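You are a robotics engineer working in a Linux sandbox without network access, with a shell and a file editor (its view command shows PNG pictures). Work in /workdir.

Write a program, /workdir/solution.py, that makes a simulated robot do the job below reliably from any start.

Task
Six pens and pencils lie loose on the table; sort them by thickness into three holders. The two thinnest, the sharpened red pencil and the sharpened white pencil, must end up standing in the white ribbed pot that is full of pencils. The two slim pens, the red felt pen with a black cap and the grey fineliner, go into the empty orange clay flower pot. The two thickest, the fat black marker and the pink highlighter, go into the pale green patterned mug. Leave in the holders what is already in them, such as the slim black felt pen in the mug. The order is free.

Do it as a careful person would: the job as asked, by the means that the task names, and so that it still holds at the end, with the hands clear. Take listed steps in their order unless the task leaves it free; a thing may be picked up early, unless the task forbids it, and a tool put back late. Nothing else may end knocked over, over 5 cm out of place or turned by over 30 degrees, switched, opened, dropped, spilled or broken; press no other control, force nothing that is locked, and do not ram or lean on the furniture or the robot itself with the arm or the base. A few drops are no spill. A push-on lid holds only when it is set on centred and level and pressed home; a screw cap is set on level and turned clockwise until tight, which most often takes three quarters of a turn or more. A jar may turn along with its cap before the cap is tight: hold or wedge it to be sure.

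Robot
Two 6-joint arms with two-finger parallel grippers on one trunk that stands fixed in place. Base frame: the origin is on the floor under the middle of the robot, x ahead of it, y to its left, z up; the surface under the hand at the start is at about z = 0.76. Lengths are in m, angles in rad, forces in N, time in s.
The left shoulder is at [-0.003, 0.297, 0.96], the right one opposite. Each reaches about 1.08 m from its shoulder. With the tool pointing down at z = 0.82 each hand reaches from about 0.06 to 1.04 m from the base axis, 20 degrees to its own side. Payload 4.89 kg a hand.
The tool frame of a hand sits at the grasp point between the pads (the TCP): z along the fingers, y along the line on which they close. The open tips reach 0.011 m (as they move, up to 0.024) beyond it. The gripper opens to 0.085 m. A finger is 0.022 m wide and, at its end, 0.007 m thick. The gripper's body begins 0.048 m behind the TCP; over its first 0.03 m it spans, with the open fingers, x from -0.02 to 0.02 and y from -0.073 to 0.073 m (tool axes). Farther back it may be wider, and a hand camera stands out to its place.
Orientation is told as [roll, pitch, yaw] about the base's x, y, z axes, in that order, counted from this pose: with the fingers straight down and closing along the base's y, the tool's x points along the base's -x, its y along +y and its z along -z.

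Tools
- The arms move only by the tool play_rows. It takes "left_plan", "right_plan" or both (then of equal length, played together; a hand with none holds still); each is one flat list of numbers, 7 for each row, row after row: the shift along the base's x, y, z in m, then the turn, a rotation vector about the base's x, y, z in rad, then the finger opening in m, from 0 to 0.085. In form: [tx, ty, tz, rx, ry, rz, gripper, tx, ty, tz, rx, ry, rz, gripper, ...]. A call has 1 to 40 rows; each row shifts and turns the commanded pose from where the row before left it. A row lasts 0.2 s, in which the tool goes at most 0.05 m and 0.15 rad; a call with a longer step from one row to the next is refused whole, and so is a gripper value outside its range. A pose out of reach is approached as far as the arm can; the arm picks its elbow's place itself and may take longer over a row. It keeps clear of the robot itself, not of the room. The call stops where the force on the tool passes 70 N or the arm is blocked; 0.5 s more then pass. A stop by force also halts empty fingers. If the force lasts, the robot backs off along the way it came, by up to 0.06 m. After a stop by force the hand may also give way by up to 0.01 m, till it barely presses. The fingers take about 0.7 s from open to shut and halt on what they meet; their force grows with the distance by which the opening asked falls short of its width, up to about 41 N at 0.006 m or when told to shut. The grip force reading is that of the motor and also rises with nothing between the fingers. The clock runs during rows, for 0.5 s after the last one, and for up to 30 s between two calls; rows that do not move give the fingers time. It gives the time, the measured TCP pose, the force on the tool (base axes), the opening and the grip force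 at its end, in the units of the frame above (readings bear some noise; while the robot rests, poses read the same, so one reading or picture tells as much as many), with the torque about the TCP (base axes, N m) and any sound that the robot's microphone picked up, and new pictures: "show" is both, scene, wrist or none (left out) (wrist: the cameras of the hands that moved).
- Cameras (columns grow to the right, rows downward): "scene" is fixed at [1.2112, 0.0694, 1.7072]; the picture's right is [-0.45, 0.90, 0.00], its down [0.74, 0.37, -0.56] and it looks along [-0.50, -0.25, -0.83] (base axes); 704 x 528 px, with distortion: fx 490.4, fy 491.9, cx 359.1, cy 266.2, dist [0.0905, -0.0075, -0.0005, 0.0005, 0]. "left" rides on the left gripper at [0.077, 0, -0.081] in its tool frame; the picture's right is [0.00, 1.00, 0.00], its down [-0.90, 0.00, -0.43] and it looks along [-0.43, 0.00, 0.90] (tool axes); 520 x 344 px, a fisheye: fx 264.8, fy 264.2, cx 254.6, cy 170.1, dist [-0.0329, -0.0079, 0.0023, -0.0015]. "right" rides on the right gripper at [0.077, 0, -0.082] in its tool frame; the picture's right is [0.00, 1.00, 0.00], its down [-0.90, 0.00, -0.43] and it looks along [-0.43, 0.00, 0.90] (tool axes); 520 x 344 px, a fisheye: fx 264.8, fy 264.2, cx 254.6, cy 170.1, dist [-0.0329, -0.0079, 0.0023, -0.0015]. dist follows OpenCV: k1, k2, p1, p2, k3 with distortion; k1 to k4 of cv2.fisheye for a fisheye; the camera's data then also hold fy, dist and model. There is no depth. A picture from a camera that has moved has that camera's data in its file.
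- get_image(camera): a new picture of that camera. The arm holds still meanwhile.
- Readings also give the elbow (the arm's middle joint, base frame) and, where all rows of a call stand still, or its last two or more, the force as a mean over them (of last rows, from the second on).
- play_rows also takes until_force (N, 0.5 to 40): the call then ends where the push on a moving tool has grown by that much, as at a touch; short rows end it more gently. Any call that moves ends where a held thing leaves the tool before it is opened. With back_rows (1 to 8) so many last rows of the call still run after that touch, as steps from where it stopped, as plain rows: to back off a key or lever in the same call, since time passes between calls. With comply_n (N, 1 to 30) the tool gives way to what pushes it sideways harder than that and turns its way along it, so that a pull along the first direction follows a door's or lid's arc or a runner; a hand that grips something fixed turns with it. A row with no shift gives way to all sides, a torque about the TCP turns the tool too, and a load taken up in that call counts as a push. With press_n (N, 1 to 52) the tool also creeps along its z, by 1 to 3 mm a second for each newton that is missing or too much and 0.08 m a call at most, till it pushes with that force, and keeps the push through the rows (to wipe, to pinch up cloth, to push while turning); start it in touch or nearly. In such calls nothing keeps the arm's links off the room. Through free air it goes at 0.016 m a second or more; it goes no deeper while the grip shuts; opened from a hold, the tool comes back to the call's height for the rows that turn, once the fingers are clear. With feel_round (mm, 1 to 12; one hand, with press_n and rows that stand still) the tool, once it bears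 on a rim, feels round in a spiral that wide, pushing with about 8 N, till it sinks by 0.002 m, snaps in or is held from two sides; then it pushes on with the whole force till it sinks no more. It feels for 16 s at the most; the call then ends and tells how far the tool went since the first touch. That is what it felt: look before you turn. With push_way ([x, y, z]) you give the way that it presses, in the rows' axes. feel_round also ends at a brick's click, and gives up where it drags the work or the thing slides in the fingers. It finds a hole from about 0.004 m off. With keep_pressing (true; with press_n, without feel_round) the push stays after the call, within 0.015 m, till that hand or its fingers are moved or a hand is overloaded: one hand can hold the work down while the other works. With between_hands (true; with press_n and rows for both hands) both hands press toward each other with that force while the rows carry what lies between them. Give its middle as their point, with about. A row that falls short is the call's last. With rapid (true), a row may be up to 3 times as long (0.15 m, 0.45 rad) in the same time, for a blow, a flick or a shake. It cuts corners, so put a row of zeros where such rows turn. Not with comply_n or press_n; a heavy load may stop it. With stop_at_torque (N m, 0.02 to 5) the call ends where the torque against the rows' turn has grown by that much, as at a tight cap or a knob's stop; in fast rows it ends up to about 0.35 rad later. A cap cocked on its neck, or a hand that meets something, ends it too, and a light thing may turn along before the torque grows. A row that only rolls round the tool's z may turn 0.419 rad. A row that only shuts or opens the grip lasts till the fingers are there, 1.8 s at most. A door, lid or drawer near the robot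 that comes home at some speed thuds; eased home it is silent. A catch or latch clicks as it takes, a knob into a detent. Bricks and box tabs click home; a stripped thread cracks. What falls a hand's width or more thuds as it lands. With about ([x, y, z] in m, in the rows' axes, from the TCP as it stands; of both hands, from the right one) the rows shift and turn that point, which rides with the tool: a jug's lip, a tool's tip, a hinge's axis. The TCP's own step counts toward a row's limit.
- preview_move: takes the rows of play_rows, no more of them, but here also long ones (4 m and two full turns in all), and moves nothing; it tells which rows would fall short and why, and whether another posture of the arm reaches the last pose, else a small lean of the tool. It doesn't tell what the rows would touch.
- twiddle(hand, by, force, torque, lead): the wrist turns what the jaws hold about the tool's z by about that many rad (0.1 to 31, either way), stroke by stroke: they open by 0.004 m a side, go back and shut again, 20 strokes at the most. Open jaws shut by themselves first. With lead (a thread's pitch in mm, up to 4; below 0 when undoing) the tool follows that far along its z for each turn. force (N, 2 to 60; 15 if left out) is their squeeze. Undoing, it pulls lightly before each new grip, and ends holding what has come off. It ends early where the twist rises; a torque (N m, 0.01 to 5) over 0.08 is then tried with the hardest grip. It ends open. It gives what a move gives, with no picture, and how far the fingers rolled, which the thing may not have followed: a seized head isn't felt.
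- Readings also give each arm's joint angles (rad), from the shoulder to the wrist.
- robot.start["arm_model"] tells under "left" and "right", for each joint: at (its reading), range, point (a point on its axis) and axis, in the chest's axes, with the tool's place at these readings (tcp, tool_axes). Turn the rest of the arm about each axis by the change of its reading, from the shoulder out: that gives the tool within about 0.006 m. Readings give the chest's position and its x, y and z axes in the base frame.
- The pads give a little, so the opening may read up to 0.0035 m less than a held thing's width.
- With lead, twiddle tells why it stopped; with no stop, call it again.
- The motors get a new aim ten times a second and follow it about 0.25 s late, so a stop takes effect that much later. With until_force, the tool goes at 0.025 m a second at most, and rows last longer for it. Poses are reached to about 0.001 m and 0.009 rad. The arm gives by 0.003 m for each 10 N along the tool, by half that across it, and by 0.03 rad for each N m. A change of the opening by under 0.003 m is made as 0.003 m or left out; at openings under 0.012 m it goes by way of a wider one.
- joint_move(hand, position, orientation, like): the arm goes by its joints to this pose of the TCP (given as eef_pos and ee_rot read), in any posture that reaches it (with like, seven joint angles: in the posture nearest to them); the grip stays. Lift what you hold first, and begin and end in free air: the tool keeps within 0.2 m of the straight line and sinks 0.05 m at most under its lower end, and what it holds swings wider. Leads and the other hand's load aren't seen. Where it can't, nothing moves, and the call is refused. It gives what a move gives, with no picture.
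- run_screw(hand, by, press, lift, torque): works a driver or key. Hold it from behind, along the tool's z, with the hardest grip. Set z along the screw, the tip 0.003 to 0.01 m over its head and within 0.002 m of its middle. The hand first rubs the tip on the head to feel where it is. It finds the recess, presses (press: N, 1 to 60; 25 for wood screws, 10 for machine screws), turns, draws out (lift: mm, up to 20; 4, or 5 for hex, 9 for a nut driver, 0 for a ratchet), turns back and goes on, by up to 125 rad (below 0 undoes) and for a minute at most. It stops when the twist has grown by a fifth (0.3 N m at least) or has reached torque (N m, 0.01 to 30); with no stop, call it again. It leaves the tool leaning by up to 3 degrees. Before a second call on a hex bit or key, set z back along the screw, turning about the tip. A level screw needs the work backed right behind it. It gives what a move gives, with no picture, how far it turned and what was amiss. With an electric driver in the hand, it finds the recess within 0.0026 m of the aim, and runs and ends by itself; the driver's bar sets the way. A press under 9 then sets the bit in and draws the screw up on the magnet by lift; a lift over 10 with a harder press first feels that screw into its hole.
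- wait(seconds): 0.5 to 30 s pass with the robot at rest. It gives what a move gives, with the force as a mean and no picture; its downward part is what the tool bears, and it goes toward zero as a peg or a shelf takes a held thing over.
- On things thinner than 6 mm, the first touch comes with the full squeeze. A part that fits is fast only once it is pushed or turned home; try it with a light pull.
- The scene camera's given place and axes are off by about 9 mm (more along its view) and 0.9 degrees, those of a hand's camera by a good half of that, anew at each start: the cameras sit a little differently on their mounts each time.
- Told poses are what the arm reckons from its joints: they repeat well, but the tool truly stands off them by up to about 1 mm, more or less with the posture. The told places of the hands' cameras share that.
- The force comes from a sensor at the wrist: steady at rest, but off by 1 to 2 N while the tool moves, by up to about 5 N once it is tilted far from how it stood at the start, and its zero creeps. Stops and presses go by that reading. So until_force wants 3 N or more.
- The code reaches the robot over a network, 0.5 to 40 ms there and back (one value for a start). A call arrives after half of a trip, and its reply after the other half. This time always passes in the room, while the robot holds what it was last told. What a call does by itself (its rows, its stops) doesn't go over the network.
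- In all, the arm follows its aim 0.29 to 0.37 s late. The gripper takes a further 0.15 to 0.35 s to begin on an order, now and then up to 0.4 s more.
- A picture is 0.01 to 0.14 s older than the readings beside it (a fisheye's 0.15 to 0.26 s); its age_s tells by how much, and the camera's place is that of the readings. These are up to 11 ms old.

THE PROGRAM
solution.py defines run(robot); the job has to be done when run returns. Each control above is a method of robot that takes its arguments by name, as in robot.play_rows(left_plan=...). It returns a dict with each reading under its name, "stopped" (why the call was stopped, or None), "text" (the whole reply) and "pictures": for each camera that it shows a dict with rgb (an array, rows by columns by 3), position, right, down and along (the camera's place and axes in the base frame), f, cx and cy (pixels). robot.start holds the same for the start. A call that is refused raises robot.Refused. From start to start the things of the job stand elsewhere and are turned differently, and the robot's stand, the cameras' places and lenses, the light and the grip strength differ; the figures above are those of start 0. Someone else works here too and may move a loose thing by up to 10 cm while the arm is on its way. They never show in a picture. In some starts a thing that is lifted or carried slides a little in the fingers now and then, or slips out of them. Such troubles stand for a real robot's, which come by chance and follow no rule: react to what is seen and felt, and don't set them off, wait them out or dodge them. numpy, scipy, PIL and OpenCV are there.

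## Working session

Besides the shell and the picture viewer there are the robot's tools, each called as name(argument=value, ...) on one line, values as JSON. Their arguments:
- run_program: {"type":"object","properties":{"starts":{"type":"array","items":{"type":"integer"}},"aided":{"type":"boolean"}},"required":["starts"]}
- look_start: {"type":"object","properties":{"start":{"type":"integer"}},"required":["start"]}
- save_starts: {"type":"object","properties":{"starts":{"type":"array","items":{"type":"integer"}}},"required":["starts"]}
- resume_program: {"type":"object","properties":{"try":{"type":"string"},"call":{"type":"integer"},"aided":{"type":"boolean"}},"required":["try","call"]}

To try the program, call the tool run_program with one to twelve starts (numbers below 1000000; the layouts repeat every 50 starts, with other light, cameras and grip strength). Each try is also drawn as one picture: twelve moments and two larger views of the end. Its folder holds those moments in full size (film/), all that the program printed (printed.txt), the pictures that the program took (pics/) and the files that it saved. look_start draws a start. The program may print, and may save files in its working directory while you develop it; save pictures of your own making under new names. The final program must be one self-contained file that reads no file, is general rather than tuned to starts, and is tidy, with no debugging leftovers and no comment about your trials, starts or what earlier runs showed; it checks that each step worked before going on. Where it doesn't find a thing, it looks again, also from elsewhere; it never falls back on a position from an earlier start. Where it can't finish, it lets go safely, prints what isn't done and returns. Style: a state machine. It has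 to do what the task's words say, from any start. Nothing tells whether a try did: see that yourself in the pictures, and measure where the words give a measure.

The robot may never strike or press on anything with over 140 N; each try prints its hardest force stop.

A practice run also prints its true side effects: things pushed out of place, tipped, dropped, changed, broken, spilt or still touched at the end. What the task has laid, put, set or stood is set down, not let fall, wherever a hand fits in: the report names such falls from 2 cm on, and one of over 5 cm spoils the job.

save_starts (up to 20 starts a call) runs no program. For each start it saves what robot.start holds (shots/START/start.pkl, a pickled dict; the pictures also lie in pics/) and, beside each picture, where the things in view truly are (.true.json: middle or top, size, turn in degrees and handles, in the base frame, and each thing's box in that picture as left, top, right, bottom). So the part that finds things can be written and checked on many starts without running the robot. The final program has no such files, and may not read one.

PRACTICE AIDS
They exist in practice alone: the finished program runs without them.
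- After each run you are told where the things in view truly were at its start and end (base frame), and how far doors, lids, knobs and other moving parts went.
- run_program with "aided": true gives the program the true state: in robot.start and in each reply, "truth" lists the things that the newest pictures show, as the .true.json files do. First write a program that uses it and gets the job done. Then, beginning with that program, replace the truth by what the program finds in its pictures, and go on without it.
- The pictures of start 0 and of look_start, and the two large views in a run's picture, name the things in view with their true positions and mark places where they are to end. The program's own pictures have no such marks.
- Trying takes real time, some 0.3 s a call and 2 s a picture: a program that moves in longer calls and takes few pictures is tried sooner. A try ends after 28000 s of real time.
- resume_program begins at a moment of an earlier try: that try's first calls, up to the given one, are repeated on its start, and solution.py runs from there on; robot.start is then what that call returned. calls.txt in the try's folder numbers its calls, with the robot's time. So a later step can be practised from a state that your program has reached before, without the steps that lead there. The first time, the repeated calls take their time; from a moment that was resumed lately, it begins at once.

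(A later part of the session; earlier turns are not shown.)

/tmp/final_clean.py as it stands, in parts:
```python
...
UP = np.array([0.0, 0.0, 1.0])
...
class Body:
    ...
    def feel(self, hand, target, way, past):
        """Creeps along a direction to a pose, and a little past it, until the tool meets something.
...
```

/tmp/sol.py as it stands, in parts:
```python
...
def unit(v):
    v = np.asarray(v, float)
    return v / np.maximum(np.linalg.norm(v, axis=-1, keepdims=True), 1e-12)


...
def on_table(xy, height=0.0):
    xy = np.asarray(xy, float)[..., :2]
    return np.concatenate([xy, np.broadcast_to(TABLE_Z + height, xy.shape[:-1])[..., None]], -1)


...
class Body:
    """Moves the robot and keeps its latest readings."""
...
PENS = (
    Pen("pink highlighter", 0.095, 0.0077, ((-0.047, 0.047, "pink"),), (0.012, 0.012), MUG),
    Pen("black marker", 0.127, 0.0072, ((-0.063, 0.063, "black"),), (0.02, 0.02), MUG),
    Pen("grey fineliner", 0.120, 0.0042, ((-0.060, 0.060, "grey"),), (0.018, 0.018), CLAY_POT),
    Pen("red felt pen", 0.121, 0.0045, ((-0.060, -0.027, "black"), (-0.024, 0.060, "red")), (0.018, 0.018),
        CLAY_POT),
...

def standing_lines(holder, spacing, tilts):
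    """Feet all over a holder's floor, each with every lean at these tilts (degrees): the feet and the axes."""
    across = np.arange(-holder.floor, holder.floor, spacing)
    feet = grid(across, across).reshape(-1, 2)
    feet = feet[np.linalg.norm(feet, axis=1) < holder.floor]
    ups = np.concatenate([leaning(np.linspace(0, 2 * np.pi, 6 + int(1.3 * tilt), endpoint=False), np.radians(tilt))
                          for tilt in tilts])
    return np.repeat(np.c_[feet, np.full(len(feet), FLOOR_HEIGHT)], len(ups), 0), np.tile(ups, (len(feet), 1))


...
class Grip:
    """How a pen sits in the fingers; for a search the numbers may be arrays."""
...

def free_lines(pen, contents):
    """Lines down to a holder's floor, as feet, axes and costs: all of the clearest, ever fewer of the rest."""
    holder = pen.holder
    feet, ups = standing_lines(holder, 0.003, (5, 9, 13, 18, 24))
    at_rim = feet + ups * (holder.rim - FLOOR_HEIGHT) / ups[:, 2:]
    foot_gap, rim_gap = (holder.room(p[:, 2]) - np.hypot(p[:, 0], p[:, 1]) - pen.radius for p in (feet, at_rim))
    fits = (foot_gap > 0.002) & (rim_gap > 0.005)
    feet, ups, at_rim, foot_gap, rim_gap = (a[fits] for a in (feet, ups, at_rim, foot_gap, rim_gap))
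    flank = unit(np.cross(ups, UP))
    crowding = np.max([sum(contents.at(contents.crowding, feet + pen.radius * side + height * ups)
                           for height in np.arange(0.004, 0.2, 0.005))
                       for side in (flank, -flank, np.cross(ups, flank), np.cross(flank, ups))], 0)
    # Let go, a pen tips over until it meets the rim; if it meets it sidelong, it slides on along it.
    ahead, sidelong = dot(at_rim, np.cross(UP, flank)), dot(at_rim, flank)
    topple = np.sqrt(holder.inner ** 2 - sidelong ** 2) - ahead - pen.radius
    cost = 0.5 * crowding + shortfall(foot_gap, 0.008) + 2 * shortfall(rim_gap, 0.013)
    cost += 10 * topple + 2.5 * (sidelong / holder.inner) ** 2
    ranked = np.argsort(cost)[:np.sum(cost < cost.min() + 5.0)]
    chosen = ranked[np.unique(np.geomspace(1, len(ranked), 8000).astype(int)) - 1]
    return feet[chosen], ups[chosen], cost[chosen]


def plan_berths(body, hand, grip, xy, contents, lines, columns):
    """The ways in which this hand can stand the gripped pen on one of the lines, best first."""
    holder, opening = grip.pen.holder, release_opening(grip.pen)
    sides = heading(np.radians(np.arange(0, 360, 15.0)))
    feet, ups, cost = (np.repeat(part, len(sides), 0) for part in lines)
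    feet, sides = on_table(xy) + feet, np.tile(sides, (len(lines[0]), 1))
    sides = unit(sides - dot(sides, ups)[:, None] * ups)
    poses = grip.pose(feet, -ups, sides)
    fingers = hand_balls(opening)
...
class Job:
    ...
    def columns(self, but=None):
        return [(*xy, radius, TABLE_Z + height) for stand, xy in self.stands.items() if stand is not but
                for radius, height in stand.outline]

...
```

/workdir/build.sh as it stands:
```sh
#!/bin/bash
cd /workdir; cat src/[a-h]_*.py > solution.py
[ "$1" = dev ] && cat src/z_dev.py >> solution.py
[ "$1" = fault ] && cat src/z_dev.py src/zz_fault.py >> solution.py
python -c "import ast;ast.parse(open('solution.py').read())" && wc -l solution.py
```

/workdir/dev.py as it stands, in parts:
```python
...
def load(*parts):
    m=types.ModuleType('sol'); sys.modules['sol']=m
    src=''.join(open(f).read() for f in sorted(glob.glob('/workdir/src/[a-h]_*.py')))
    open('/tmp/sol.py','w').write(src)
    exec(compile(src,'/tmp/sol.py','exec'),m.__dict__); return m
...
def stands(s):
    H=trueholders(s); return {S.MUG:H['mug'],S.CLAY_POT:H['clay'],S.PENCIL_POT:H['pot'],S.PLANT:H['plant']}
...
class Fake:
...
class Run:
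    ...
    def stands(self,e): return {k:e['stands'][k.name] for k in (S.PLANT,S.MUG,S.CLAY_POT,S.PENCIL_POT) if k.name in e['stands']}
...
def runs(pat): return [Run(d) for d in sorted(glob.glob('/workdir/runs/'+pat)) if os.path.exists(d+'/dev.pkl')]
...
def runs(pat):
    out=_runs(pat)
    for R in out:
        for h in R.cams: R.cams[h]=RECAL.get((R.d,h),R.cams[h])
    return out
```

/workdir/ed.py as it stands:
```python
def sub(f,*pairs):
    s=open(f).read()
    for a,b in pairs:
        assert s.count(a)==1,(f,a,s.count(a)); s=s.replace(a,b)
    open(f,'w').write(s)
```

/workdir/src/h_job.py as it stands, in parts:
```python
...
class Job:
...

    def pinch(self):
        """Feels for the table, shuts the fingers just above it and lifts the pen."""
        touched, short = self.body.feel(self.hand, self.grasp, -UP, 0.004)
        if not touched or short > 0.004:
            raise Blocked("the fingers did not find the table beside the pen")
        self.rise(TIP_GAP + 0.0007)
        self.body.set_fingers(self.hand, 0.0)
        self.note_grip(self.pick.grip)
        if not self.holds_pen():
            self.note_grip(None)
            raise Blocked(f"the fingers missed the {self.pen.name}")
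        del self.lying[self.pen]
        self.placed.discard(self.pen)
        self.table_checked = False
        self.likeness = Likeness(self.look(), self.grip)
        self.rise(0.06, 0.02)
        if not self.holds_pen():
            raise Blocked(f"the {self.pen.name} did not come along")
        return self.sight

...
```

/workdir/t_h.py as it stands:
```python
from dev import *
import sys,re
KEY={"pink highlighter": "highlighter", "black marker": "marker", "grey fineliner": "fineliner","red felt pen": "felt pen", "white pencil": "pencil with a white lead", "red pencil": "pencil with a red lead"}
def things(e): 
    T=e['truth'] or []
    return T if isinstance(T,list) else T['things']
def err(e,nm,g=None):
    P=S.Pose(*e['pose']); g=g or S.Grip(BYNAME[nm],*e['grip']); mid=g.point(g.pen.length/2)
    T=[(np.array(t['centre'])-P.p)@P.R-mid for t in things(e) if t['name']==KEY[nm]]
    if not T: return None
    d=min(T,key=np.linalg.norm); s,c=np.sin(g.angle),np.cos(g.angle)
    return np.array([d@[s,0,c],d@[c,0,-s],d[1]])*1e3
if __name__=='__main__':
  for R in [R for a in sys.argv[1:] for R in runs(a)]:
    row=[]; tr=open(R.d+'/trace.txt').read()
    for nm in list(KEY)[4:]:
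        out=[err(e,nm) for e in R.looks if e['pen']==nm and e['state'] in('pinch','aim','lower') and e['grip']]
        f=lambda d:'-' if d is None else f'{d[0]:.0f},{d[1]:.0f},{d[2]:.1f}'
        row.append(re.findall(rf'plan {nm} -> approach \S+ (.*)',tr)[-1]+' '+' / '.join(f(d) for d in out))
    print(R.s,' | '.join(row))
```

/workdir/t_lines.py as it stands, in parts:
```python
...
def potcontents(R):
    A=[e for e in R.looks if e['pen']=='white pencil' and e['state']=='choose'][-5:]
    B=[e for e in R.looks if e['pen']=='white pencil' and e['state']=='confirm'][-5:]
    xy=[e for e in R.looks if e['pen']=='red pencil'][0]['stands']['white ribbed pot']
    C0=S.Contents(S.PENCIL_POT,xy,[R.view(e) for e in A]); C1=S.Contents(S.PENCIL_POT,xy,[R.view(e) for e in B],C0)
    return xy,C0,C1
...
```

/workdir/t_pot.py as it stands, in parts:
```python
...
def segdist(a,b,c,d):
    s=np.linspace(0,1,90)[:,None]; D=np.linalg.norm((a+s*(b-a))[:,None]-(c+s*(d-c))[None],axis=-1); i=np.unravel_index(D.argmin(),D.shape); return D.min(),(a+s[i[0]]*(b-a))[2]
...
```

```bash
cd /workdir; cat t_lines.py | head -30; sed -n 1372,1376p solution.py; grep -n "def shortfall" -A4 solution.py; grep -n "class Contents" -A75 solution.py | sed -n 1,80p; grep -n "sidelong" src/*.py
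```

```text
from t_h import *
from t_pot import segdist,SEG
def show(L,off,n=0):
    f,u,c=(a[n] for a in L); f=f+np.r_[off,0]
    D=min((*segdist(f,f+u*0.19,*SEG[k][:2]),k) for k in SEG)
    return f"({f[0]*1e3:.0f},{f[1]*1e3:.0f}) t{np.degrees(np.arccos(u[2])):.0f} a{np.degrees(np.arctan2(u[1],u[0])):.0f} c{c:.1f} gap{D[0]*1e3-7:.0f}"
def potcontents(R):
    A=[e for e in R.looks if e['pen']=='white pencil' and e['state']=='choose'][-5:]
    B=[e for e in R.looks if e['pen']=='white pencil' and e['state']=='confirm'][-5:]
    xy=[e for e in R.looks if e['pen']=='red pencil'][0]['stands']['white ribbed pot']
    C0=S.Contents(S.PENCIL_POT,xy,[R.view(e) for e in A]); C1=S.Contents(S.PENCIL_POT,xy,[R.view(e) for e in B],C0)
    return xy,C0,C1
if __name__=='__main__':
  for R in [R for a in sys.argv[1:] for R in runs(a)]:
    xy,C0,C1=potcontents(R); o=trueholders(R.s%50)['pot']
    print(R.s,'W',show(S.free_lines(S.PENS[4],C0),xy-o))
    L=S.free_lines(S.PENS[5],C1); az=np.degrees(np.arctan2(L[1][:,1],L[1][:,0]))//20; seen=[]
    for n in range(len(az)):
        if az[n] not in seen: seen.append(az[n]); print('    R',show(L,xy-o,n))
        if len(seen)>3: break
    def berths(self, hand, grip, lines):
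        holder = self.pen.holder
        return plan_berths(self.body, hand, grip, self.stands[holder], self.contents[holder], lines,
                           self.columns(but=holder))

928:def shortfall(gap, wanted):
929-    return np.maximum(1 - gap / wanted, 0.0) ** 2
930-
931-
932-@dataclass(frozen=True)
882:class Contents:
883-    """What stands in a holder, as cells that look filled from all sides. Points count from its foot."""
884-    CELL = 0.0025
885-    SPAN, HEIGHT = 0.11, 0.21
886-
887-    def __init__(self, holder, xy, views, before=None):
888-        across = np.arange(-self.SPAN, self.SPAN, self.CELL)
889-        self.cells = np.stack(np.meshgrid(across, across, np.arange(0, self.HEIGHT, self.CELL), indexing="ij"), -1)
890-        radius, height = np.hypot(self.cells[..., 0], self.cells[..., 1]), self.cells[..., 2]
891-        possible = (radius < holder.room(height) + np.maximum(height - holder.rim, 0)) & (height < holder.top)
892-        possible &= radius < holder.outline[-1][0]
893-        points = self.cells[possible] + on_table(xy)
894-        total, count = 0.0, 0
895-        for view in views:
896-            visible = view.sees(points) & holder.shows(xy, points, view.origin)
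897-            total = total + visible * np.log(0.02 + 0.98 * view.sample(clutter(view, holder), points))
898-            count = count + visible
899-        self.filled = np.zeros(possible.shape)
900-        self.filled[possible] = np.where(count > 0, np.exp(1.2 * total / np.maximum(count, 1)), 0.2)
901-        solid = ndimage.gaussian_filter(self.filled, 0.8) > 0.5
902-        self.distance = ndimage.distance_transform_edt(~solid, self.CELL) if solid.any() else 1 + self.filled
903-        # A pen that was put in may be brushed, unlike those that were there: what is new counts half.
904-        self.added = self.filled - (self if before is None else before).filled
905-        self.crowding = ndimage.gaussian_filter(self.filled - 0.5 * self.added, 0.004 / self.CELL)
906-
907-    def at(self, layer, points):
908-        cells = (points + [self.SPAN, self.SPAN, 0.0]) / self.CELL
909-        return ndimage.map_coordinates(layer, np.moveaxis(cells, -1, 0), order=1, mode="nearest")
910-
911-    def felt_at(self, point):
912-        """Notes that a pen's tip met something here."""
913-        self.crowding += 3.0 * np.exp(-0.5 * np.sum(((self.cells - point) / 0.006) ** 2, -1))
914-
915-    def newcomer(self, pen):
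916-        """How clearly, from 0 to 1, something new and as long as the pen stands in the holder."""
917-        feet, ups = standing_lines(pen.holder, 0.004, range(0, 51, 3))
918-        heights = np.linspace(0.3, 0.9, 12) * pen.length
919-        return sum(self.at(self.added, feet + height * ups) for height in heights).max() / len(heights)
920-
921-
922-# ---------------------------------------------------------------------------------- grips and plans
923-
924-TIP_GAP = 0.001             # between the fingertips' lowest corner and the table, once they are shut
925-GRIP_ANGLES = {45: 0.0, 38: 0.15, 55: 0.15, 65: 0.4, 32: 0.5}      # degrees, and how much each is disliked
926-
927-
928-def shortfall(gap, wanted):
929-    return np.maximum(1 - gap / wanted, 0.0) ** 2
930-
931-
932-@dataclass(frozen=True)
933-class Grip:
934-    """How a pen sits in the fingers; for a search the numbers may be arrays."""
935-    pen: Pen
936-    angle: float            # from the tool's z toward its x
937-    reach: float            # from the pinch to the end that goes first, the tip
938-    slant: float = 0.0      # out of the plane of the pads
939-
940-    @property
941-    def axes(self):
942-        """Toward the tip, toward the camera's side of the pen, and across it; in the tool frame."""
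943-        angle, slant = np.broadcast_arrays(self.angle, self.slant)
944-        along = np.stack([np.sin(angle) * np.cos(slant), np.sin(slant), np.cos(angle) * np.cos(slant)], -1)
945-        side = np.stack([np.cos(angle), np.zeros_like(angle), -np.sin(angle)], -1)
946-        return along, side, np.cross(along, side)
947-
948-    def point(self, from_tip):
949-        """Points on the pen's axis, in the tool frame."""
950-        along, side, _ = self.axes
951-        past_pinch = np.asarray(self.reach - from_tip)[..., None]
952-        return FINGERTIP_CORNER + (self.pen.radius - TIP_GAP) * side + past_pinch * along
953-
954-    @property
955-    def tip(self):
956-        return self.point(0.0)
957-
src/f_plans.py:120:    # Let go, a pen tips over until it meets the rim; if it meets it sidelong, it slides on along it.
src/f_plans.py:121:    ahead, sidelong = dot(at_rim, np.cross(UP, flank)), dot(at_rim, flank)
src/f_plans.py:122:    topple = np.sqrt(holder.inner ** 2 - sidelong ** 2) - ahead - pen.radius
src/f_plans.py:124:    cost += 10 * topple + 2.5 * (sidelong / holder.inner) ** 2
```

```bash
cd /workdir; nproc; cat > t_side.py <<'E'
from t_lines import *
import inspect, multiprocessing as mp
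SRC=open('/tmp/sol.py').read()
def variant(w,fine=1.3):
    a=SRC.index('def free_lines'); b=SRC.index('def plan_berths'); c=SRC.index('def standing_lines'); d=SRC.index('class Contents')
    ns=dict(S.__dict__); exec(SRC[c:d].replace('1.3 * tilt',f'{fine} * tilt')+SRC[a:b].replace('2.5 * (sidelong',f'{w} * (sidelong'),ns); return ns['free_lines']
V=[(2.5,1.3),(10,1.3),(25,1.3),(25,2.6)]
def one(R):
    out=[]
    try: xy,C0,C1=potcontents(R)
    except Exception as e: return f'{R.s} {e!r}'
    B=S.Body(Fake(0)); off=xy-np.round((xy-[.849,.238])/.05)*.05-[.849,.238]
    for pen,C in((S.PENS[4],C0),(S.PENS[5],C1)):
        e=[e for e in R.looks if e['pen']==pen.name and e['state']=='aim']
        if not e: continue
        e=e[-1]; g=S.Grip(pen,*e['grip']); t=f"{R.s:4d} {pen.name[:3]} a{np.degrees(g.angle):.0f}"
        for v in V:
            b=S.plan_berths(B,e['hand'],g,xy,C,variant(*v)(pen,C),columns(R.stands(e),S.PENCIL_POT))[0]
            f=b.foot-S.on_table(xy); u=b.up; side=f@S.unit(np.cross(u,S.UP)); ft=f+np.r_[off,0]
            gap=min(segdist(ft,ft+u*0.19,*SEG[k][:2])[0] for k in SEG)*1e3-7
            t+=f" | r{np.hypot(*f[:2])*1e3:.0f}@{np.degrees(np.arctan2(f[1],f[0])):4.0f} t{np.degrees(np.arccos(u[2])):2.0f}@{np.degrees(np.arctan2(u[1],u[0])):3.0f} s{side*1e3:3.0f} g{gap:2.0f} c{b.cost:.1f}"
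        out.append(t)
    return '\n'.join(out)
if __name__=='__main__':
    RS=[R for a in sys.argv[1:] for R in runs(a)]
    def f(i): return one(RS[i])
    with mp.Pool(3) as p:
        for t in p.imap(f,range(len(RS))): print(t,flush=True)
E
timeout 560 python3 t_side.py '026*' '023*' '022*' '016_start17*' '019_start31*' 2>&1 | tail -40
```

```text
2
  40 whi a45 | r24@  78 t13@ 65 s -5 g 3 c1.5 | r24@  78 t13@ 65 s -5 g 3 c1.6 | r24@  71 t13@ 65 s -2 g 2 c1.7 | r24@  71 t13@ 74 s  1 g 2 c1.5
  40 red a45 | r26@  92 t 9@ 85 s -3 g 3 c2.8 | r26@  92 t 9@ 85 s -3 g 3 c2.8 | r26@  92 t 9@ 85 s -3 g 3 c2.9 | r26@  92 t 9@ 87 s -2 g 3 c2.9
  45 whi a45 | r24@  71 t13@ 65 s -2 g 3 c2.1 | r24@  71 t13@ 65 s -2 g 3 c2.1 | r24@  71 t13@ 65 s -2 g 3 c2.1 | r24@  71 t13@ 74 s  1 g 3 c2.1
  45 red a55 | r29@  98 t 9@ 64 s-17 g-0 c3.3 | r26@  86 t 9@ 85 s -0 g 2 c3.5 | r26@  86 t 9@ 85 s -0 g 2 c3.5 | r23@  85 t13@ 83 s -1 g 2 c3.5
544025 whi a45 | r24@  71 t13@ 65 s -2 g 3 c1.8 | r24@  71 t13@ 65 s -2 g 3 c1.9 | r24@  71 t13@ 65 s -2 g 3 c1.9 | r27@  73 t 9@ 74 s  1 g 4 c1.8
544025 red a45 | r26@  92 t 9@ 64 s-12 g 3 c2.8 | r26@  86 t 9@ 85 s -0 g 2 c3.0 | r26@  86 t 9@ 85 s -0 g 2 c3.0 | r26@  86 t 9@ 87 s  1 g 2 c3.0
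645029 whi a43 | r24@  71 t13@ 65 s -2 g 2 c1.8 | r24@  71 t13@ 65 s -2 g 2 c1.8 | r24@  71 t13@ 65 s -2 g 2 c1.9 | r24@  71 t13@ 65 s -3 g 2 c1.9
645029 red a45 | r26@  92 t 9@ 64 s-12 g 4 c2.7 | r26@  86 t 9@ 85 s -0 g 3 c2.8 | r26@  86 t 9@ 85 s -0 g 3 c2.8 | r26@  86 t 9@ 87 s  1 g 3 c2.9
746030 whi a45 | r24@  71 t13@ 65 s -2 g 4 c1.8 | r24@  71 t13@ 65 s -2 g 4 c1.9 | r24@  71 t13@ 65 s -2 g 4 c1.9 | r24@  71 t13@ 65 s -3 g 4 c1.9
746030 red a45 | r26@  79 t 9@ 85 s  3 g 2 c3.0 | r26@  86 t 9@ 85 s -0 g 2 c3.0 | r26@  86 t 9@ 85 s -0 g 2 c3.0 | r26@  86 t 9@ 74 s -5 g 2 c3.0
847032 whi a45 | r27@  73 t 9@ 64 s -4 g 5 c1.7 | r27@  73 t 9@ 64 s -4 g 5 c1.7 | r27@  73 t 9@ 64 s -4 g 5 c1.8 | r24@  71 t13@ 74 s  1 g 2 c1.7
847032 red a45 | r26@  92 t 9@ 85 s -3 g 2 c3.0 | r23@  85 t13@ 82 s -1 g 2 c3.0 | r23@  85 t13@ 82 s -1 g 2 c3.0 | r23@  85 t13@ 83 s -1 g 2 c3.0
948033 whi a38 | r26@  79 t 9@ 64 s -7 g 4 c1.6 | r24@  71 t13@ 82 s  5 g 0 c1.6 | r24@  71 t13@ 65 s -2 g 0 c1.7 | r27@  73 t 9@ 74 s  1 g 3 c1.4
948033 red a45 | r26@  92 t 9@ 85 s -3 g 4 c2.6 | r26@  92 t 9@ 85 s -3 g 4 c2.6 | r26@  92 t 9@ 85 s -3 g 4 c2.7 | r26@  92 t 9@ 87 s -2 g 4 c2.7
39000 whi a45 | r24@  71 t13@ 65 s -2 g 2 c1.6 | r24@  71 t13@ 65 s -2 g 2 c1.6 | r24@  71 t13@ 65 s -2 g 2 c1.6 | r24@  71 t13@ 65 s -3 g 2 c1.6
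39000 red a55 | r26@  86 t 9@ 64 s-10 g 4 c2.1 | r26@  79 t 9@ 85 s  3 g 4 c2.2 | r26@  79 t 9@ 85 s  3 g 4 c2.2 | r26@  79 t 9@ 74 s -2 g 4 c2.2
40002 whi a45 | r28@  67 t 9@ 85 s  9 g 4 c1.5 | r24@  71 t13@ 82 s  5 g 3 c1.7 | r24@  71 t13@ 65 s -2 g 3 c1.8 | r27@  73 t 9@ 74 s  1 g 4 c1.5
40002 red a41 | r26@  92 t 9@ 85 s -3 g 2 c2.9 | r26@  92 t 9@ 85 s -3 g 2 c2.9 | r26@  92 t 9@ 85 s -3 g 2 c3.0 | r26@  92 t 9@ 87 s -2 g 2 c2.9
41018 whi a45 | r28@  67 t 9@ 85 s  9 g 4 c1.4 | r24@  71 t13@ 82 s  5 g 1 c1.5 | r24@  71 t13@ 65 s -2 g 1 c1.6 | r27@  73 t 9@ 74 s  1 g 4 c1.3
41018 red a38 | r26@  92 t 9@ 85 s -3 g 3 c3.1 | r26@  92 t 9@ 85 s -3 g 3 c3.1 | r26@  92 t 9@ 85 s -3 g 3 c3.2 | r26@  92 t 9@ 87 s -2 g 3 c3.2
42024 whi a45 | r28@  67 t 9@ 85 s  9 g 4 c2.1 | r24@  71 t13@ 65 s -2 g 3 c2.2 | r24@  71 t13@ 65 s -2 g 3 c2.3 | r27@  73 t 9@ 74 s  1 g 4 c2.2
42024 red a45 | r29@  92 t 9@ 85 s -4 g-2 c4.6 | r29@  92 t 9@ 85 s -4 g-2 c4.6 | r32@  86 t 5@ 90 s  2 g-0 c4.7 | r29@  86 t 9@ 87 s  0 g-1 c4.6
43027 whi a53 | r24@  71 t13@ 65 s -2 g 1 c2.4 | r24@  71 t13@ 65 s -2 g 1 c2.4 | r24@  71 t13@ 65 s -2 g 1 c2.4 | r24@  71 t13@ 74 s  1 g 1 c2.3
43027 red a42 | r23@  92 t13@ 82 s -4 g 1 c3.9 | r29@  86 t 9@ 85 s -1 g 1 c3.9 | r29@  86 t 9@ 85 s -1 g 1 c3.9 | r29@  86 t 9@ 87 s  0 g 1 c3.9
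17006 whi a45 | r24@  71 t13@ 65 s -2 g 3 c1.7 | r24@  71 t13@ 65 s -2 g 3 c1.7 | r24@  71 t13@ 65 s -2 g 3 c1.8 | r24@  71 t13@ 65 s -3 g 3 c1.8
17006 red a55 | r26@  99 t 9@ 64 s-15 g 3 c3.1 | r26@  86 t 9@ 85 s -0 g 2 c3.6 | r26@  86 t 9@ 85 s -0 g 2 c3.6 | r26@  86 t 9@ 87 s  1 g 2 c3.7
31022 whi a45 | r24@  71 t13@ 65 s -2 g 2 c1.6 | r24@  71 t13@ 65 s -2 g 2 c1.6 | r24@  71 t13@ 65 s -2 g 2 c1.7 | r24@  71 t13@ 65 s -3 g 2 c1.7
31022 red a45 | r26@  99 t 9@ 64 s-15 g 2 c2.9 | r23@  92 t13@ 82 s -4 g 1 c3.1 | r23@  92 t13@ 82 s -4 g 1 c3.2 | r23@  92 t13@ 83 s -4 g 1 c3.3
```

```bash
cd /workdir; python3 - <<'E'
import pickle,glob,re,numpy as np,collections
n=0;C=collections.Counter();F=[]
for d in sorted(glob.glob('runs/01[6-9]*/dev.pkl')+glob.glob('runs/02[236]*/dev.pkl')):
    D=pickle.load(open(d,'rb'));prev=None
    for c in D['calls']:
        if c['state']=='pinch' and prev['state']!='pinch':
            if n<2: print(c['stopped'],'|',(c['text'] or '')[:260])
            n+=1
            m=re.search(r'(\d+) of (\d+)',(c['text'] or '')+str(c['stopped']))
            C[(int(m[2])-int(m[1])) if m else str(c['stopped'])[:60]]+=1
            F.append((max(abs(c['reading']['left_contact_force'][2]),abs(c['reading']['right_contact_force'][2])),c['reading']['clock']-prev['reading']['clock']))
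        prev=c
print(n,C);print(np.percentile(F,[0,5,50,95,100],axis=0))
E
grep -h "pinch .* -> " runs/01[6-9]*/trace.txt runs/02[236]*/trace.txt | grep -o "short.*" | sort | uniq -c | sort -k3 -n | tr '\n' ';'; grep -n "    def play" -A22 solution.py
```

```text
stopped in row 10 (right hand): the force on the tool changed by as much as was asked; the commanded pose now lies on the row's line, as far along as the tool got | clock: 53.2
left_eef_pos: [0.3504, 0.6002, 1.1001]
left_ee_rot: [0.007, 0.004, 0.0]
left_contact_force: [0.5, -0.1, 0.0]
left_moment: [0.0, 0.08, -0.01]
left_width: 0.0853
left_grasp_force: 0.1
left_joint angles: [-0.953, -0.431, 0.0, 2.012, 1.585, 1.576, -0.9
stopped in row 10 (right hand): the force on the tool changed by as much as was asked; the commanded pose now lies on the row's line, as far along as the tool got | clock: 108.5
left_eef_pos: [0.3504, 0.6003, 1.1001]
left_ee_rot: [0.007, 0.003, 0.0]
left_contact_force: [0.3, 0.4, -0.2]
left_moment: [-0.08, 0.06, 0.01]
left_width: 0.0853
left_grasp_force: 0.0
left_joint angles: [-0.953, -0.431, 0.0, 2.012, 1.585, 1.576, -0
192 Counter({'stopped in row 10 (right hand): the force on the tool change': 127, 'stopped in row 10 (left hand): the force on the tool changed': 62, 'stopped in row 9 (left hand): the force on the tool changed ': 2, 'stopped in row 9 (right hand): the force on the tool changed': 1})
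[[0.1 2.4]
 [0.2 2.5]
 [1.  2.7]
 [3.1 2.8]
 [4.1 2.9]]
      2 short -2.2;      2 short -2.1;      4 short -1.9;      2 short -1.8;      8 short -1.7;     10 short -1.6;     11 short -1.5;     33 short -1.4;     15 short -1.3;     28 short -1.2;     17 short -1.1;     22 short -1.0;     15 short -0.9;      6 short -0.8;      4 short -0.7;      8 short -0.6;      1 short -0.5;      2 short -0.4;      1 short -0.3;      1 short 0.3;287:    def play(self, hand, rows, **options):
288-        """Plays rows of shifts and turns; tells whether all of them ran."""
289-        rows = np.c_[rows, np.full(len(rows), self.opening[hand])]
290-        for part in np.array_split(rows, -(-len(rows) // 40)):
291-            self.reading = self.robot.play_rows(**{hand + "_plan": part.ravel().tolist()}, **options)
292-            if self.reading["stopped"]:
293-                return False
294-        return True
295-
296-    def move(self, hand, way, stride=0.045):
297-        """Goes through the poses and comes to rest at the last one."""
298-        ran = self.play(hand, np.vstack([self.rows(hand, [self.pose(hand)] + way, stride), np.zeros((1, 6))]))
299-        here = self.pose(hand)
300-        turn = np.linalg.norm(turns_between(Pose.stack([here, way[-1]])))
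301-        if not ran or np.linalg.norm(here.p - way[-1].p) > 0.012 or turn > 0.08:
302-            raise Blocked(self.reading["stopped"] or "the arm fell short")
303-
304-    def travel(self, hand, goal, columns, stride=0.045):
305-        way = self.route(hand, goal, columns)
306-        if way is None:
307-            raise Blocked("no free way")
308-        self.move(hand, way, stride)
309-
```

```bash
cd /workdir; cp -r src /tmp/src_v10; python3 - <<'E'
from ed import sub
import glob
job=[f for f in glob.glob('src/[a-h]_*.py') if 'def pinch' in open(f).read()][0]
sub('src/f_plans.py',
("    # Let go, a pen tips over until it meets the rim; if it meets it sidelong, it slides on along it.\n",
 "    # Let go, a pen tips over until it meets the rim. If it meets it sidelong, it slides on along it,\n    # and the farther the more of it sticks out.\n"),
("2.5 * (sidelong / holder.inner) ** 2","2 * (sidelong / holder.inner * pen.length / holder.rim) ** 2"))
sub(job,
("""        touched, short = self.body.feel(self.hand, self.grasp, -UP, 0.004)
        if not touched or short > 0.004:
""","""        touched, short = self.body.feel(self.hand, self.grasp, -UP, 0.004)
        if not touched:
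            touched, short = self.body.feel(self.hand, self.grasp, -UP, 0.007)
        if not touched or short > 0.004:
"""))
E
diff -r /tmp/src_v10 src; ./build.sh dev
```

```text
diff -r /tmp/src_v10/f_plans.py src/f_plans.py
120c120,121
<     # Let go, a pen tips over until it meets the rim; if it meets it sidelong, it slides on along it.
---
>     # Let go, a pen tips over until it meets the rim. If it meets it sidelong, it slides on along it,
>     # and the farther the more of it sticks out.
124c125
<     cost += 10 * topple + 2.5 * (sidelong / holder.inner) ** 2
---
>     cost += 10 * topple + 2 * (sidelong / holder.inner * pen.length / holder.rim) ** 2
diff -r /tmp/src_v10/h_job.py src/h_job.py
292a293,294
>         if not touched:
>             touched, short = self.body.feel(self.hand, self.grasp, -UP, 0.007)
1663 solution.py
```

run_program(starts=[45,544025,645029,17006,31022], aided=true)

```text
start 45: the program ran to its end; ended at 424 s after 236 calls; force stops 0; side effects: none; picture: runs/027_start45/film.png
truly, at the start (base frame, m): pencil with a red lead middle [0.421, 0.267, 0.764], turned -58.0 degrees; pencil pot top [0.849, 0.388, 0.767], turned -90.0 degrees; round wooden stand middle [0.885, 0.147, 0.787], turned -90.0 degrees; pencil with a white lead middle [0.682, 0.403, 0.763], turned 102.0 degrees; marker middle [0.414, -0.1, 0.767], turned -90.0 degrees; mug with a seedling pattern middle [0.74, -0.072, 0.809], turned -108.0 degrees; highlighter middle [0.394, -0.23, 0.768], turned -90.0 degrees; felt pen middle [0.405, 0.15, 0.765], turned -90.0 degrees; new clay pot middle [0.785, -0.317, 0.81], turned -75.0 degrees; fineliner middle [0.335, 0.03, 0.764], turned -90.0 degrees; front left viola flower middle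 [0.829, 0.152, 0.978], turned -90.0 degrees; lowest front viola flower middle [0.818, 0.131, 0.958], turned -90.0 degrees; high middle viola flower middle [0.862, 0.13, 1.011], turned -90.0 degrees; right-hand viola flower middle [0.849, 0.092, 0.99], turned -90.0 degrees; low left viola flower middle [0.903, 0.215, 0.951], turned -90.0 degrees; pencil with a black lead middle [0.812, 0.368, 0.834], turned 9.0 degrees
truly, at the end (base frame, m): pencil with a red lead middle [0.853, 0.432, 0.852], turned 87.0 degrees; pencil pot top [0.849, 0.388, 0.767], turned -90.0 degrees; round wooden stand middle [0.885, 0.147, 0.787], turned -90.0 degrees; pencil with a white lead middle [0.863, 0.429, 0.83], turned 78.0 degrees; marker middle [0.76, -0.054, 0.844], turned 46.0 degrees; mug with a seedling pattern middle [0.74, -0.072, 0.809], turned -108.0 degrees; highlighter middle [0.739, -0.044, 0.808], turned -51.0 degrees; felt pen middle [0.759, -0.335, 0.831], turned 121.0 degrees; new clay pot middle [0.785, -0.317, 0.81], turned -75.0 degrees; fineliner middle [0.758, -0.301, 0.83], turned 58.0 degrees; rubber mallet middle [0.32, -0.441, 0.779], turned -90.0 degrees; rubber stamp middle [0.5, -0.5, 0.799], turned -90.0 degrees; claw hammer middle [0.351, 0.875, 0.773], turned -90.0 degrees; shavings tray middle [0.55, -0.77, 0.79], turned -90.0 degrees; ink pad middle [0.505, -0.407, 0.766], turned 0.0 degrees; sharpener crank middle [0.55, -0.849, 0.818], turned to 0.0 degrees (shut 0.0, open 360.0)
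truly, parts that move: ink pad lid turns from 0 (shut) to 180 (open) degrees: 180 at the start, 180 to 180 on the way, 180 at the end; front left nail slides from 0 (shut) to 20 (open) mm: 0 at the start, 0 to 0 on the way, 0 at the end; front right nail slides from 0 (shut) to 20 (open) mm: 0 at the start, 0 to 0 on the way, 0 at the end; sharpener crank turns from 0 (shut) to 360 (open) degrees: 0 at the start, 0 to 0 on the way, 0 at the end
Trouble in lower: the black marker did not reach the holder's floor
Trouble in lower: the black marker did not reach the holder's floor
states 75 tries [1, 3, 1, 1, 1, 1]

start 544025: the program ran to its end; ended at 406 s after 223 calls; force stops 0; side effects: none; picture: runs/027_start544025/film.png
truly, at the start (base frame, m): pencil with a red lead middle [0.443, 0.463, 0.764], turned -126.0 degrees; pencil pot top [0.849, 0.288, 0.767], turned -90.0 degrees; round wooden stand middle [0.885, 0.047, 0.787], turned -90.0 degrees; pencil with a white lead middle [0.688, 0.125, 0.763], turned 116.0 degrees; marker middle [0.414, -0.2, 0.767], turned -90.0 degrees; mug with a seedling pattern middle [0.965, -0.212, 0.809], turned -85.0 degrees; highlighter middle [0.394, -0.33, 0.768], turned -90.0 degrees; felt pen middle [0.405, 0.05, 0.765], turned -90.0 degrees; new clay pot middle [0.653, -0.523, 0.81], turned 130.0 degrees; fineliner middle [0.335, -0.07, 0.764], turned -90.0 degrees; front left viola flower middle [0.829, 0.051, 0.978], turned -90.0 degrees; lowest front viola flower middle [0.818, 0.031, 0.958], turned -90.0 degrees; mount board card middle [0.515, -0.31, 0.761], turned -87.0 degrees; high middle viola flower middle [0.862, 0.03, 1.011], turned -90.0 degrees; ink pad lid middle [0.505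, -0.433, 0.762], turned to 180.0 degrees (shut 0.0, open 180.0); scribbled paper sheet middle [0.569, -0.034, 0.76], its own corners [[0.489, 0.066, 0.76], [0.501, -0.143, 0.76], [0.649, -0.135, 0.76], [0.637, 0.075, 0.76]], 100% lying open
truly, at the end (base frame, m): pencil with a red lead middle [0.86, 0.33, 0.85], turned 69.0 degrees; pencil pot top [0.849, 0.288, 0.767], turned -90.0 degrees; round wooden stand middle [0.885, 0.047, 0.787], turned -90.0 degrees; pencil with a white lead middle [0.862, 0.329, 0.83], turned 69.0 degrees; marker middle [0.937, -0.207, 0.844], turned -60.0 degrees; mug with a seedling pattern middle [0.965, -0.212, 0.809], turned -85.0 degrees; felt pen middle [0.646, -0.493, 0.831], turned 13.0 degrees; new clay pot middle [0.653, -0.523, 0.81], turned 130.0 degrees; fineliner middle [0.626, -0.539, 0.83], turned 121.0 degrees; rubber mallet middle [0.32, -0.541, 0.779], turned -90.0 degrees; claw hammer middle [0.351, 0.775, 0.773], turned -90.0 degrees; rubber stamp middle [0.5, -0.6, 0.799], turned -90.0 degrees; ink pad middle [0.505, -0.507, 0.766], turned 0.0 degrees; ink pad lid middle [0.505, -0.433, 0.762], turned to 180.0 degrees (shut 0.0, open 180.0); twig plant label middle [0.613, 0.597, 0.766], turned -158.0 degrees; twig plant label middle [0.626, 0.673, 0.765], turned 169.0 degrees
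truly, parts that move: ink pad lid turns from 0 (shut) to 180 (open) degrees: 180 at the start, 180 to 180 on the way, 180 at the end; front left nail slides from 0 (shut) to 20 (open) mm: 0 at the start, 0 to 0 on the way, 0 at the end; back left nail slides from 0 (shut) to 20 (open) mm: 0 at the start, 0 to 0 on the way, 0 at the end; kitchen scale tare button slides from 0 (shut) to 2 (open) mm: -0 at the start, -0 to -0 on the way, -0 at the end
states 65 tries [1, 1, 1, 1, 1, 1]

start 645029: the program ran to its end; ended at 414 s after 226 calls; force stops 0; side effects: none; picture: runs/027_start645029/film.png
truly, at the start (base frame, m): pencil with a red lead middle [0.769, 0.458, 0.764], turned -129.0 degrees; pencil pot top [0.899, 0.288, 0.767], turned -90.0 degrees; round wooden stand middle [0.935, 0.047, 0.787], turned -90.0 degrees; pencil with a white lead middle [0.427, 0.435, 0.763], turned 97.0 degrees; marker middle [0.464, -0.2, 0.767], turned -90.0 degrees; mug with a seedling pattern middle [0.967, -0.154, 0.809], turned 153.0 degrees; highlighter middle [0.444, -0.33, 0.768], turned -90.0 degrees; felt pen middle [0.455, 0.05, 0.765], turned -90.0 degrees; new clay pot middle [0.802, -0.18, 0.81], turned 19.0 degrees; fineliner middle [0.385, -0.07, 0.764], turned -90.0 degrees; pencil with a black lead middle [0.862, 0.268, 0.834], turned 9.0 degrees; pencil with a sky blue lead middle [0.87, 0.324, 0.843], turned 131.0 degrees; pencil with a dark grey lead middle [0.864, 0.277, 0.825], turned 13.0 degrees; pencil with a violet lead middle [0.877, 0.328, 0.842], turned 112.0 degrees; hb graphite pencil middle [0.875, 0.25, 0.839], turned -130.0 degrees; nine-b graphite pencil middle [0.867, 0.287, 0.825], turned -166.0 degrees
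truly, at the end (base frame, m): pencil with a red lead middle [0.905, 0.336, 0.847], turned 86.0 degrees; pencil pot top [0.899, 0.288, 0.767], turned -90.0 degrees; round wooden stand middle [0.935, 0.047, 0.787], turned -90.0 degrees; pencil with a white lead middle [0.913, 0.329, 0.831], turned 76.0 degrees; marker middle [0.998, -0.144, 0.844], turned -30.0 degrees; mug with a seedling pattern middle [0.967, -0.154, 0.809], turned 153.0 degrees; highlighter middle [0.979, -0.15, 0.808], turned 11.0 degrees; felt pen middle [0.783, -0.193, 0.827], turned 120.0 degrees; new clay pot middle [0.802, -0.18, 0.81], turned 19.0 degrees; fineliner middle [0.789, -0.151, 0.83], turned 30.0 degrees; rubber mallet middle [0.37, -0.541, 0.779], turned -90.0 degrees; claw hammer middle [0.401, 0.775, 0.773], turned -90.0 degrees; rubber stamp middle [0.55, -0.6, 0.799], turned -90.0 degrees; ink pad middle [0.555, -0.507, 0.766], turned 0.0 degrees; ink pad lid middle [0.555, -0.433, 0.762], turned to 180.0 degrees (shut 0.0, open 180.0)
truly, parts that move: ink pad lid turns from 0 (shut) to 180 (open) degrees: 180 at the start, 180 to 180 on the way, 180 at the end
states 65 tries [1, 1, 1, 1, 1, 1]

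start 17006: the program ran to its end; ended at 395 s after 222 calls; force stops 0; side effects: none; picture: runs/027_start17006/film.png
truly, at the start (base frame, m): pencil with a red lead middle [0.488, 0.167, 0.764], turned 18.0 degrees; pencil pot top [0.899, 0.238, 0.767], turned -90.0 degrees; round wooden stand middle [0.935, -0.003, 0.787], turned -90.0 degrees; pencil with a white lead middle [0.589, 0.318, 0.763], turned 63.0 degrees; marker middle [0.464, -0.25, 0.767], turned -90.0 degrees; mug with a seedling pattern middle [0.854, -0.23, 0.809], turned -55.0 degrees; highlighter middle [0.444, -0.38, 0.768], turned -90.0 degrees; felt pen middle [0.455, 0.0, 0.765], turned -90.0 degrees; new clay pot middle [0.73, -0.57, 0.81], turned -92.0 degrees; fineliner middle [0.385, -0.12, 0.764], turned -90.0 degrees; marker cap middle [0.413, -0.25, 0.768], turned -90.0 degrees; mount board card middle [0.565, -0.36, 0.761], turned -87.0 degrees; front left viola flower middle [0.879, 0.001, 0.978], turned -90.0 degrees; highlighter cap middle [0.409, -0.38, 0.768], turned -90.0 degrees; felt pen cap middle [0.407, 0.0, 0.765], turned -90.0 degrees; lowest front viola flower middle [0.868, -0.019, 0.958], turned -90.0 degrees
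truly, at the end (base frame, m): pencil with a red lead middle [0.912, 0.275, 0.833], turned 37.0 degrees; pencil pot top [0.899, 0.238, 0.767], turned -90.0 degrees; round wooden stand middle [0.935, -0.003, 0.787], turned -90.0 degrees; pencil with a white lead middle [0.923, 0.273, 0.83], turned 42.0 degrees; marker middle [0.855, -0.211, 0.833], turned -63.0 degrees; mug with a seedling pattern middle [0.854, -0.23, 0.809], turned -55.0 degrees; felt pen middle [0.715, -0.542, 0.831], turned 30.0 degrees; new clay pot middle [0.73, -0.57, 0.81], turned -92.0 degrees; fineliner middle [0.704, -0.588, 0.83], turned 120.0 degrees; rubber mallet middle [0.37, -0.591, 0.779], turned -90.0 degrees; claw hammer middle [0.401, 0.725, 0.773], turned -90.0 degrees; rubber stamp middle [0.55, -0.65, 0.799], turned -90.0 degrees; ink pad middle [0.555, -0.557, 0.766], turned 0.0 degrees; ink pad lid middle [0.555, -0.483, 0.762], turned to 180.0 degrees (shut 0.0, open 180.0)
truly, parts that move: ink pad lid turns from 0 (shut) to 180 (open) degrees: 180 at the start, 180 to 180 on the way, 180 at the end
states 65 tries [1, 1, 1, 1, 1, 1]

start 31022: the program ran to its end; ended at 409 s after 224 calls; force stops 0; side effects: none; picture: runs/027_start31022/film.png
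truly, at the start (base frame, m): pencil with a red lead middle [0.538, 0.41, 0.764], turned 130.0 degrees; pencil pot top [0.899, 0.288, 0.767], turned -90.0 degrees; round wooden stand middle [0.935, 0.047, 0.787], turned -90.0 degrees; pencil with a white lead middle [0.717, 0.336, 0.763], turned -126.0 degrees; marker middle [0.464, -0.2, 0.767], turned -90.0 degrees; mug with a seedling pattern middle [1.037, -0.186, 0.809], turned -142.0 degrees; highlighter middle [0.444, -0.33, 0.768], turned -90.0 degrees; felt pen middle [0.455, 0.05, 0.765], turned -90.0 degrees; new clay pot middle [0.787, -0.194, 0.81], turned 121.0 degrees; fineliner middle [0.385, -0.07, 0.764], turned -90.0 degrees; mount board card middle [0.565, -0.31, 0.761], turned -87.0 degrees; marker cap middle [0.413, -0.2, 0.768], turned -90.0 degrees; scribbled paper sheet middle [0.619, -0.034, 0.76], its own corners [[0.539, 0.066, 0.76], [0.551, -0.143, 0.76], [0.699, -0.135, 0.76], [0.687, 0.075, 0.76]], 100% lying open; highlighter cap middle [0.409, -0.33, 0.768], turned -90.0 degrees; right-hand viola flower middle [0.899, -0.008, 0.99], turned -90.0 degrees; ink pad lid middle [0.555, -0.433, 0.762], turned to 180.0 degrees (shut 0.0, open 180.0)
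truly, at the end (base frame, m): pencil with a red lead middle [0.908, 0.326, 0.832], turned 39.0 degrees; pencil pot top [0.899, 0.288, 0.767], turned -90.0 degrees; round wooden stand middle [0.935, 0.047, 0.787], turned -90.0 degrees; pencil with a white lead middle [0.922, 0.324, 0.83], turned 41.0 degrees; marker middle [1.064, -0.186, 0.844], turned -30.0 degrees; mug with a seedling pattern middle [1.037, -0.186, 0.809], turned -142.0 degrees; felt pen middle [0.794, -0.164, 0.83], turned -16.0 degrees; new clay pot middle [0.787, -0.194, 0.81], turned 121.0 degrees; fineliner middle [0.76, -0.188, 0.828], turned 74.0 degrees; rubber mallet middle [0.37, -0.541, 0.779], turned -90.0 degrees; claw hammer middle [0.401, 0.775, 0.773], turned -90.0 degrees; rubber stamp middle [0.55, -0.6, 0.799], turned -90.0 degrees; ink pad middle [0.555, -0.507, 0.766], turned 0.0 degrees; ink pad lid middle [0.555, -0.433, 0.762], turned to 180.0 degrees (shut 0.0, open 180.0)
truly, parts that move: ink pad lid turns from 0 (shut) to 180 (open) degrees: 180 at the start, 180 to 180 on the way, 180 at the end; front left nail slides from 0 (shut) to 20 (open) mm: 0 at the start, 0 to 0 on the way, 0 at the end; back left nail slides from 0 (shut) to 20 (open) mm: 0 at the start, 0 to 0 on the way, 0 at the end
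states 65 tries [1, 1, 1, 1, 1, 1]
```

```bash
cd /workdir; python3 t_lean.py '027*'
```

```text
027_start170 whi foot r 24 az  71 up t 13 az  65 side  106 -> ( 24, 35) lean 16 | red foot r 23 az  92 up t 13 az  82 side  106 -> ( 13, 37) lean 40
027_start310 whi foot r 24 az  71 up t 13 az  65 side  106 -> ( 23, 36) lean 16 | red foot r 23 az  92 up t 13 az  82 side  106 -> (  9, 38) lean 41
027_start45  whi foot r 24 az  78 up t 13 az  65 side  106 -> ( 14, 41) lean 16 | red foot r 26 az  86 up t  9 az  85 side  105 -> (  4, 44) lean 12
027_start544 whi foot r 26 az  79 up t  9 az  64 side   91 -> ( 13, 41) lean 16 | red foot r 25 az  64 up t  9 az  64 side  106 -> ( 11, 42) lean 17
027_start645 whi foot r 24 az  71 up t 13 az  65 side  106 -> ( 14, 41) lean 12 | red foot r 26 az  86 up t  9 az  85 side  105 -> (  6, 48) lean 23
```

```bash
cd /workdir; grep -n "^MAX_TRIES" solution.py; cat > t_time.py <<'E'
import pickle,numpy as np,glob,sys
for d in [x for a in sys.argv[1:] for x in sorted(glob.glob('runs/%s/dev.pkl'%a))]:
    D=pickle.load(open(d,'rb'));pot=None;last={};print(d)
    for c in D['calls']:
        for t in c['truth'] or []:
            if t['name']=='pencil pot': pot=np.array(t['top'])
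        for t in c['truth'] or []:
            if t['name'] in('pencil with a red lead','pencil with a white lead') and pot is not None and c['name']=='get_image':
                m=(np.array(t['centre'])-pot)*1e3
                if np.hypot(*m[:2])<70 and m[2]<110 and np.abs(m-last.get(t['name'],0)).max()>1.5:
                    last[t['name']]=m;print('   ',c['n'],c['state'],t['name'][14:17],np.round(m),t['yaw'],t['tilt'],t['foot_top_z'])
E
python3 t_time.py '027_start17*' '027_start31*' '026_start45' '027_start45' '013_start603' '020_start34*'; grep -n "marker" runs/027_start45/trace.txt | cut -c1-170 | sed -n 2,24p
```

```text
1191:MAX_TRIES = 5               # for each pen
runs/027_start17006/dev.pkl
    158 lower whi [14. 36. 65.] 66.0 101 [0.766, 0.898]
    163 confirm whi [15. 41. 64.] 71.0 105 [0.766, 0.896]
    189 lower red [ 2. 42. 86.] 83.0 102 [0.766, 0.94]
    194 confirm red [13. 37. 66.] 37.0 52 [0.765, 0.902]
    194 confirm whi [24. 35. 63.] 42.0 99 [0.766, 0.894]
runs/027_start31022/dev.pkl
    160 lower whi [13. 35. 65.] 66.0 99 [0.766, 0.898]
    165 confirm whi [14. 41. 64.] 71.0 103 [0.766, 0.896]
    191 lower red [ 0. 40. 86.] 82.0 102 [0.766, 0.94]
    196 confirm red [ 9. 38. 65.] 39.0 63 [0.764, 0.9]
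    196 confirm whi [23. 36. 63.] 41.0 96 [0.766, 0.894]
runs/026_start45/dev.pkl
    158 lower whi [15. 37. 65.] 63.0 99 [0.766, 0.898]
    163 confirm whi [15. 41. 64.] 67.0 103 [0.766, 0.896]
    189 lower red [ 6. 40. 87.] 66.0 97 [0.766, 0.942]
    194 confirm red [13. 38. 67.] 38.0 55 [0.765, 0.903]
    194 confirm whi [24. 36. 64.] 38.0 96 [0.766, 0.895]
runs/027_start45/dev.pkl
    172 lower whi [12. 36. 65.] 66.0 99 [0.766, 0.898]
    177 confirm whi [13. 41. 64.] 71.0 104 [0.766, 0.896]
    203 lower red [ 4. 38. 87.] 84.0 98 [0.766, 0.942]
    208 confirm red [ 4. 44. 85.] 87.0 103 [0.766, 0.939]
runs/020_start34001/dev.pkl
    230 lower whi [15. 35. 65.] 67.0 101 [0.766, 0.898]
    235 confirm whi [15. 40. 64.] 71.0 106 [0.766, 0.896]
    297 lower red [ 2. 38. 87.] 65.0 86 [0.766, 0.941]
    302 confirm red [19. 45. 79.] 44.0 93 [0.766, 0.927]
    302 confirm whi [18. 32. 57.] 39.0 64 [0.765, 0.884]
12:[48|84s] choose black marker -> plan (0.0s) 
13:[48|84s] plan black marker -> approach (2.3s) right a45 end0 skew0.0
14:[53|94s] approach black marker -> pinch (0.3s) marker:1.02 marker:0.96
15:[58|101s] pinch black marker -> sight (0.1s) short -1.2
16:[60|104s] sight black marker -> carry (0.2s) give 0.3 y -0.8 m 0.93 rim 0.74 off 0.0
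17:[61|107s] carry black marker -> aim (0.6s) cost 5.29 up [-0.03 -0.22  0.97]
18:[63|109s] aim black marker -> lower (0.1s) give -0.2 y -0.6 m 0.86 rim 0.64 off 1.5
19:[65|116s] lower black marker -> recover (0.0s) short 36.9
20:[65|116s] recover black marker -> sight (0.0s) 
21:[67|118s] sight black marker -> carry (0.2s) give -0.2 y -0.5 m 0.91 rim 0.76 off 0.5
22:[68|122s] carry black marker -> aim (0.7s) cost 6.59 up [-0.22 -0.21  0.95]
23:[70|123s] aim black marker -> lower (0.1s) give 0.3 y -0.6 m 0.92 rim 0.56 off 0.5
24:[72|130s] lower black marker -> recover (0.0s) short 48.0
25:[72|130s] recover black marker -> sight (0.0s) 
26:[74|132s] sight black marker -> carry (0.2s) give -0.2 y -0.6 m 0.95 rim 0.71 off 0.7
27:[75|141s] carry black marker -> aim (0.6s) cost 6.81 up [-0.04 -0.08  1.  ]
28:[77|142s] aim black marker -> lower (0.1s) give 0.3 y -0.5 m 0.90 rim 0.61 off 0.7
29:[78|150s] lower black marker -> release (0.0s) short -0.7
30:[81|155s] release black marker -> confirm (0.0s) 
31:[87|162s] confirm black marker -> choose (0.6s) rim 0.86 off 0.0 new 0.78
73:[235|420s] survey red pencil -> choose (1.9s) marker:0.49(no [ 0.69 -0.71]) fineliner:0.50(no [ 0.82 -0.61]) pen:0.05(no [1.06 0.24]) pencil:0.05(no [0.84 0.63]) penci
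```

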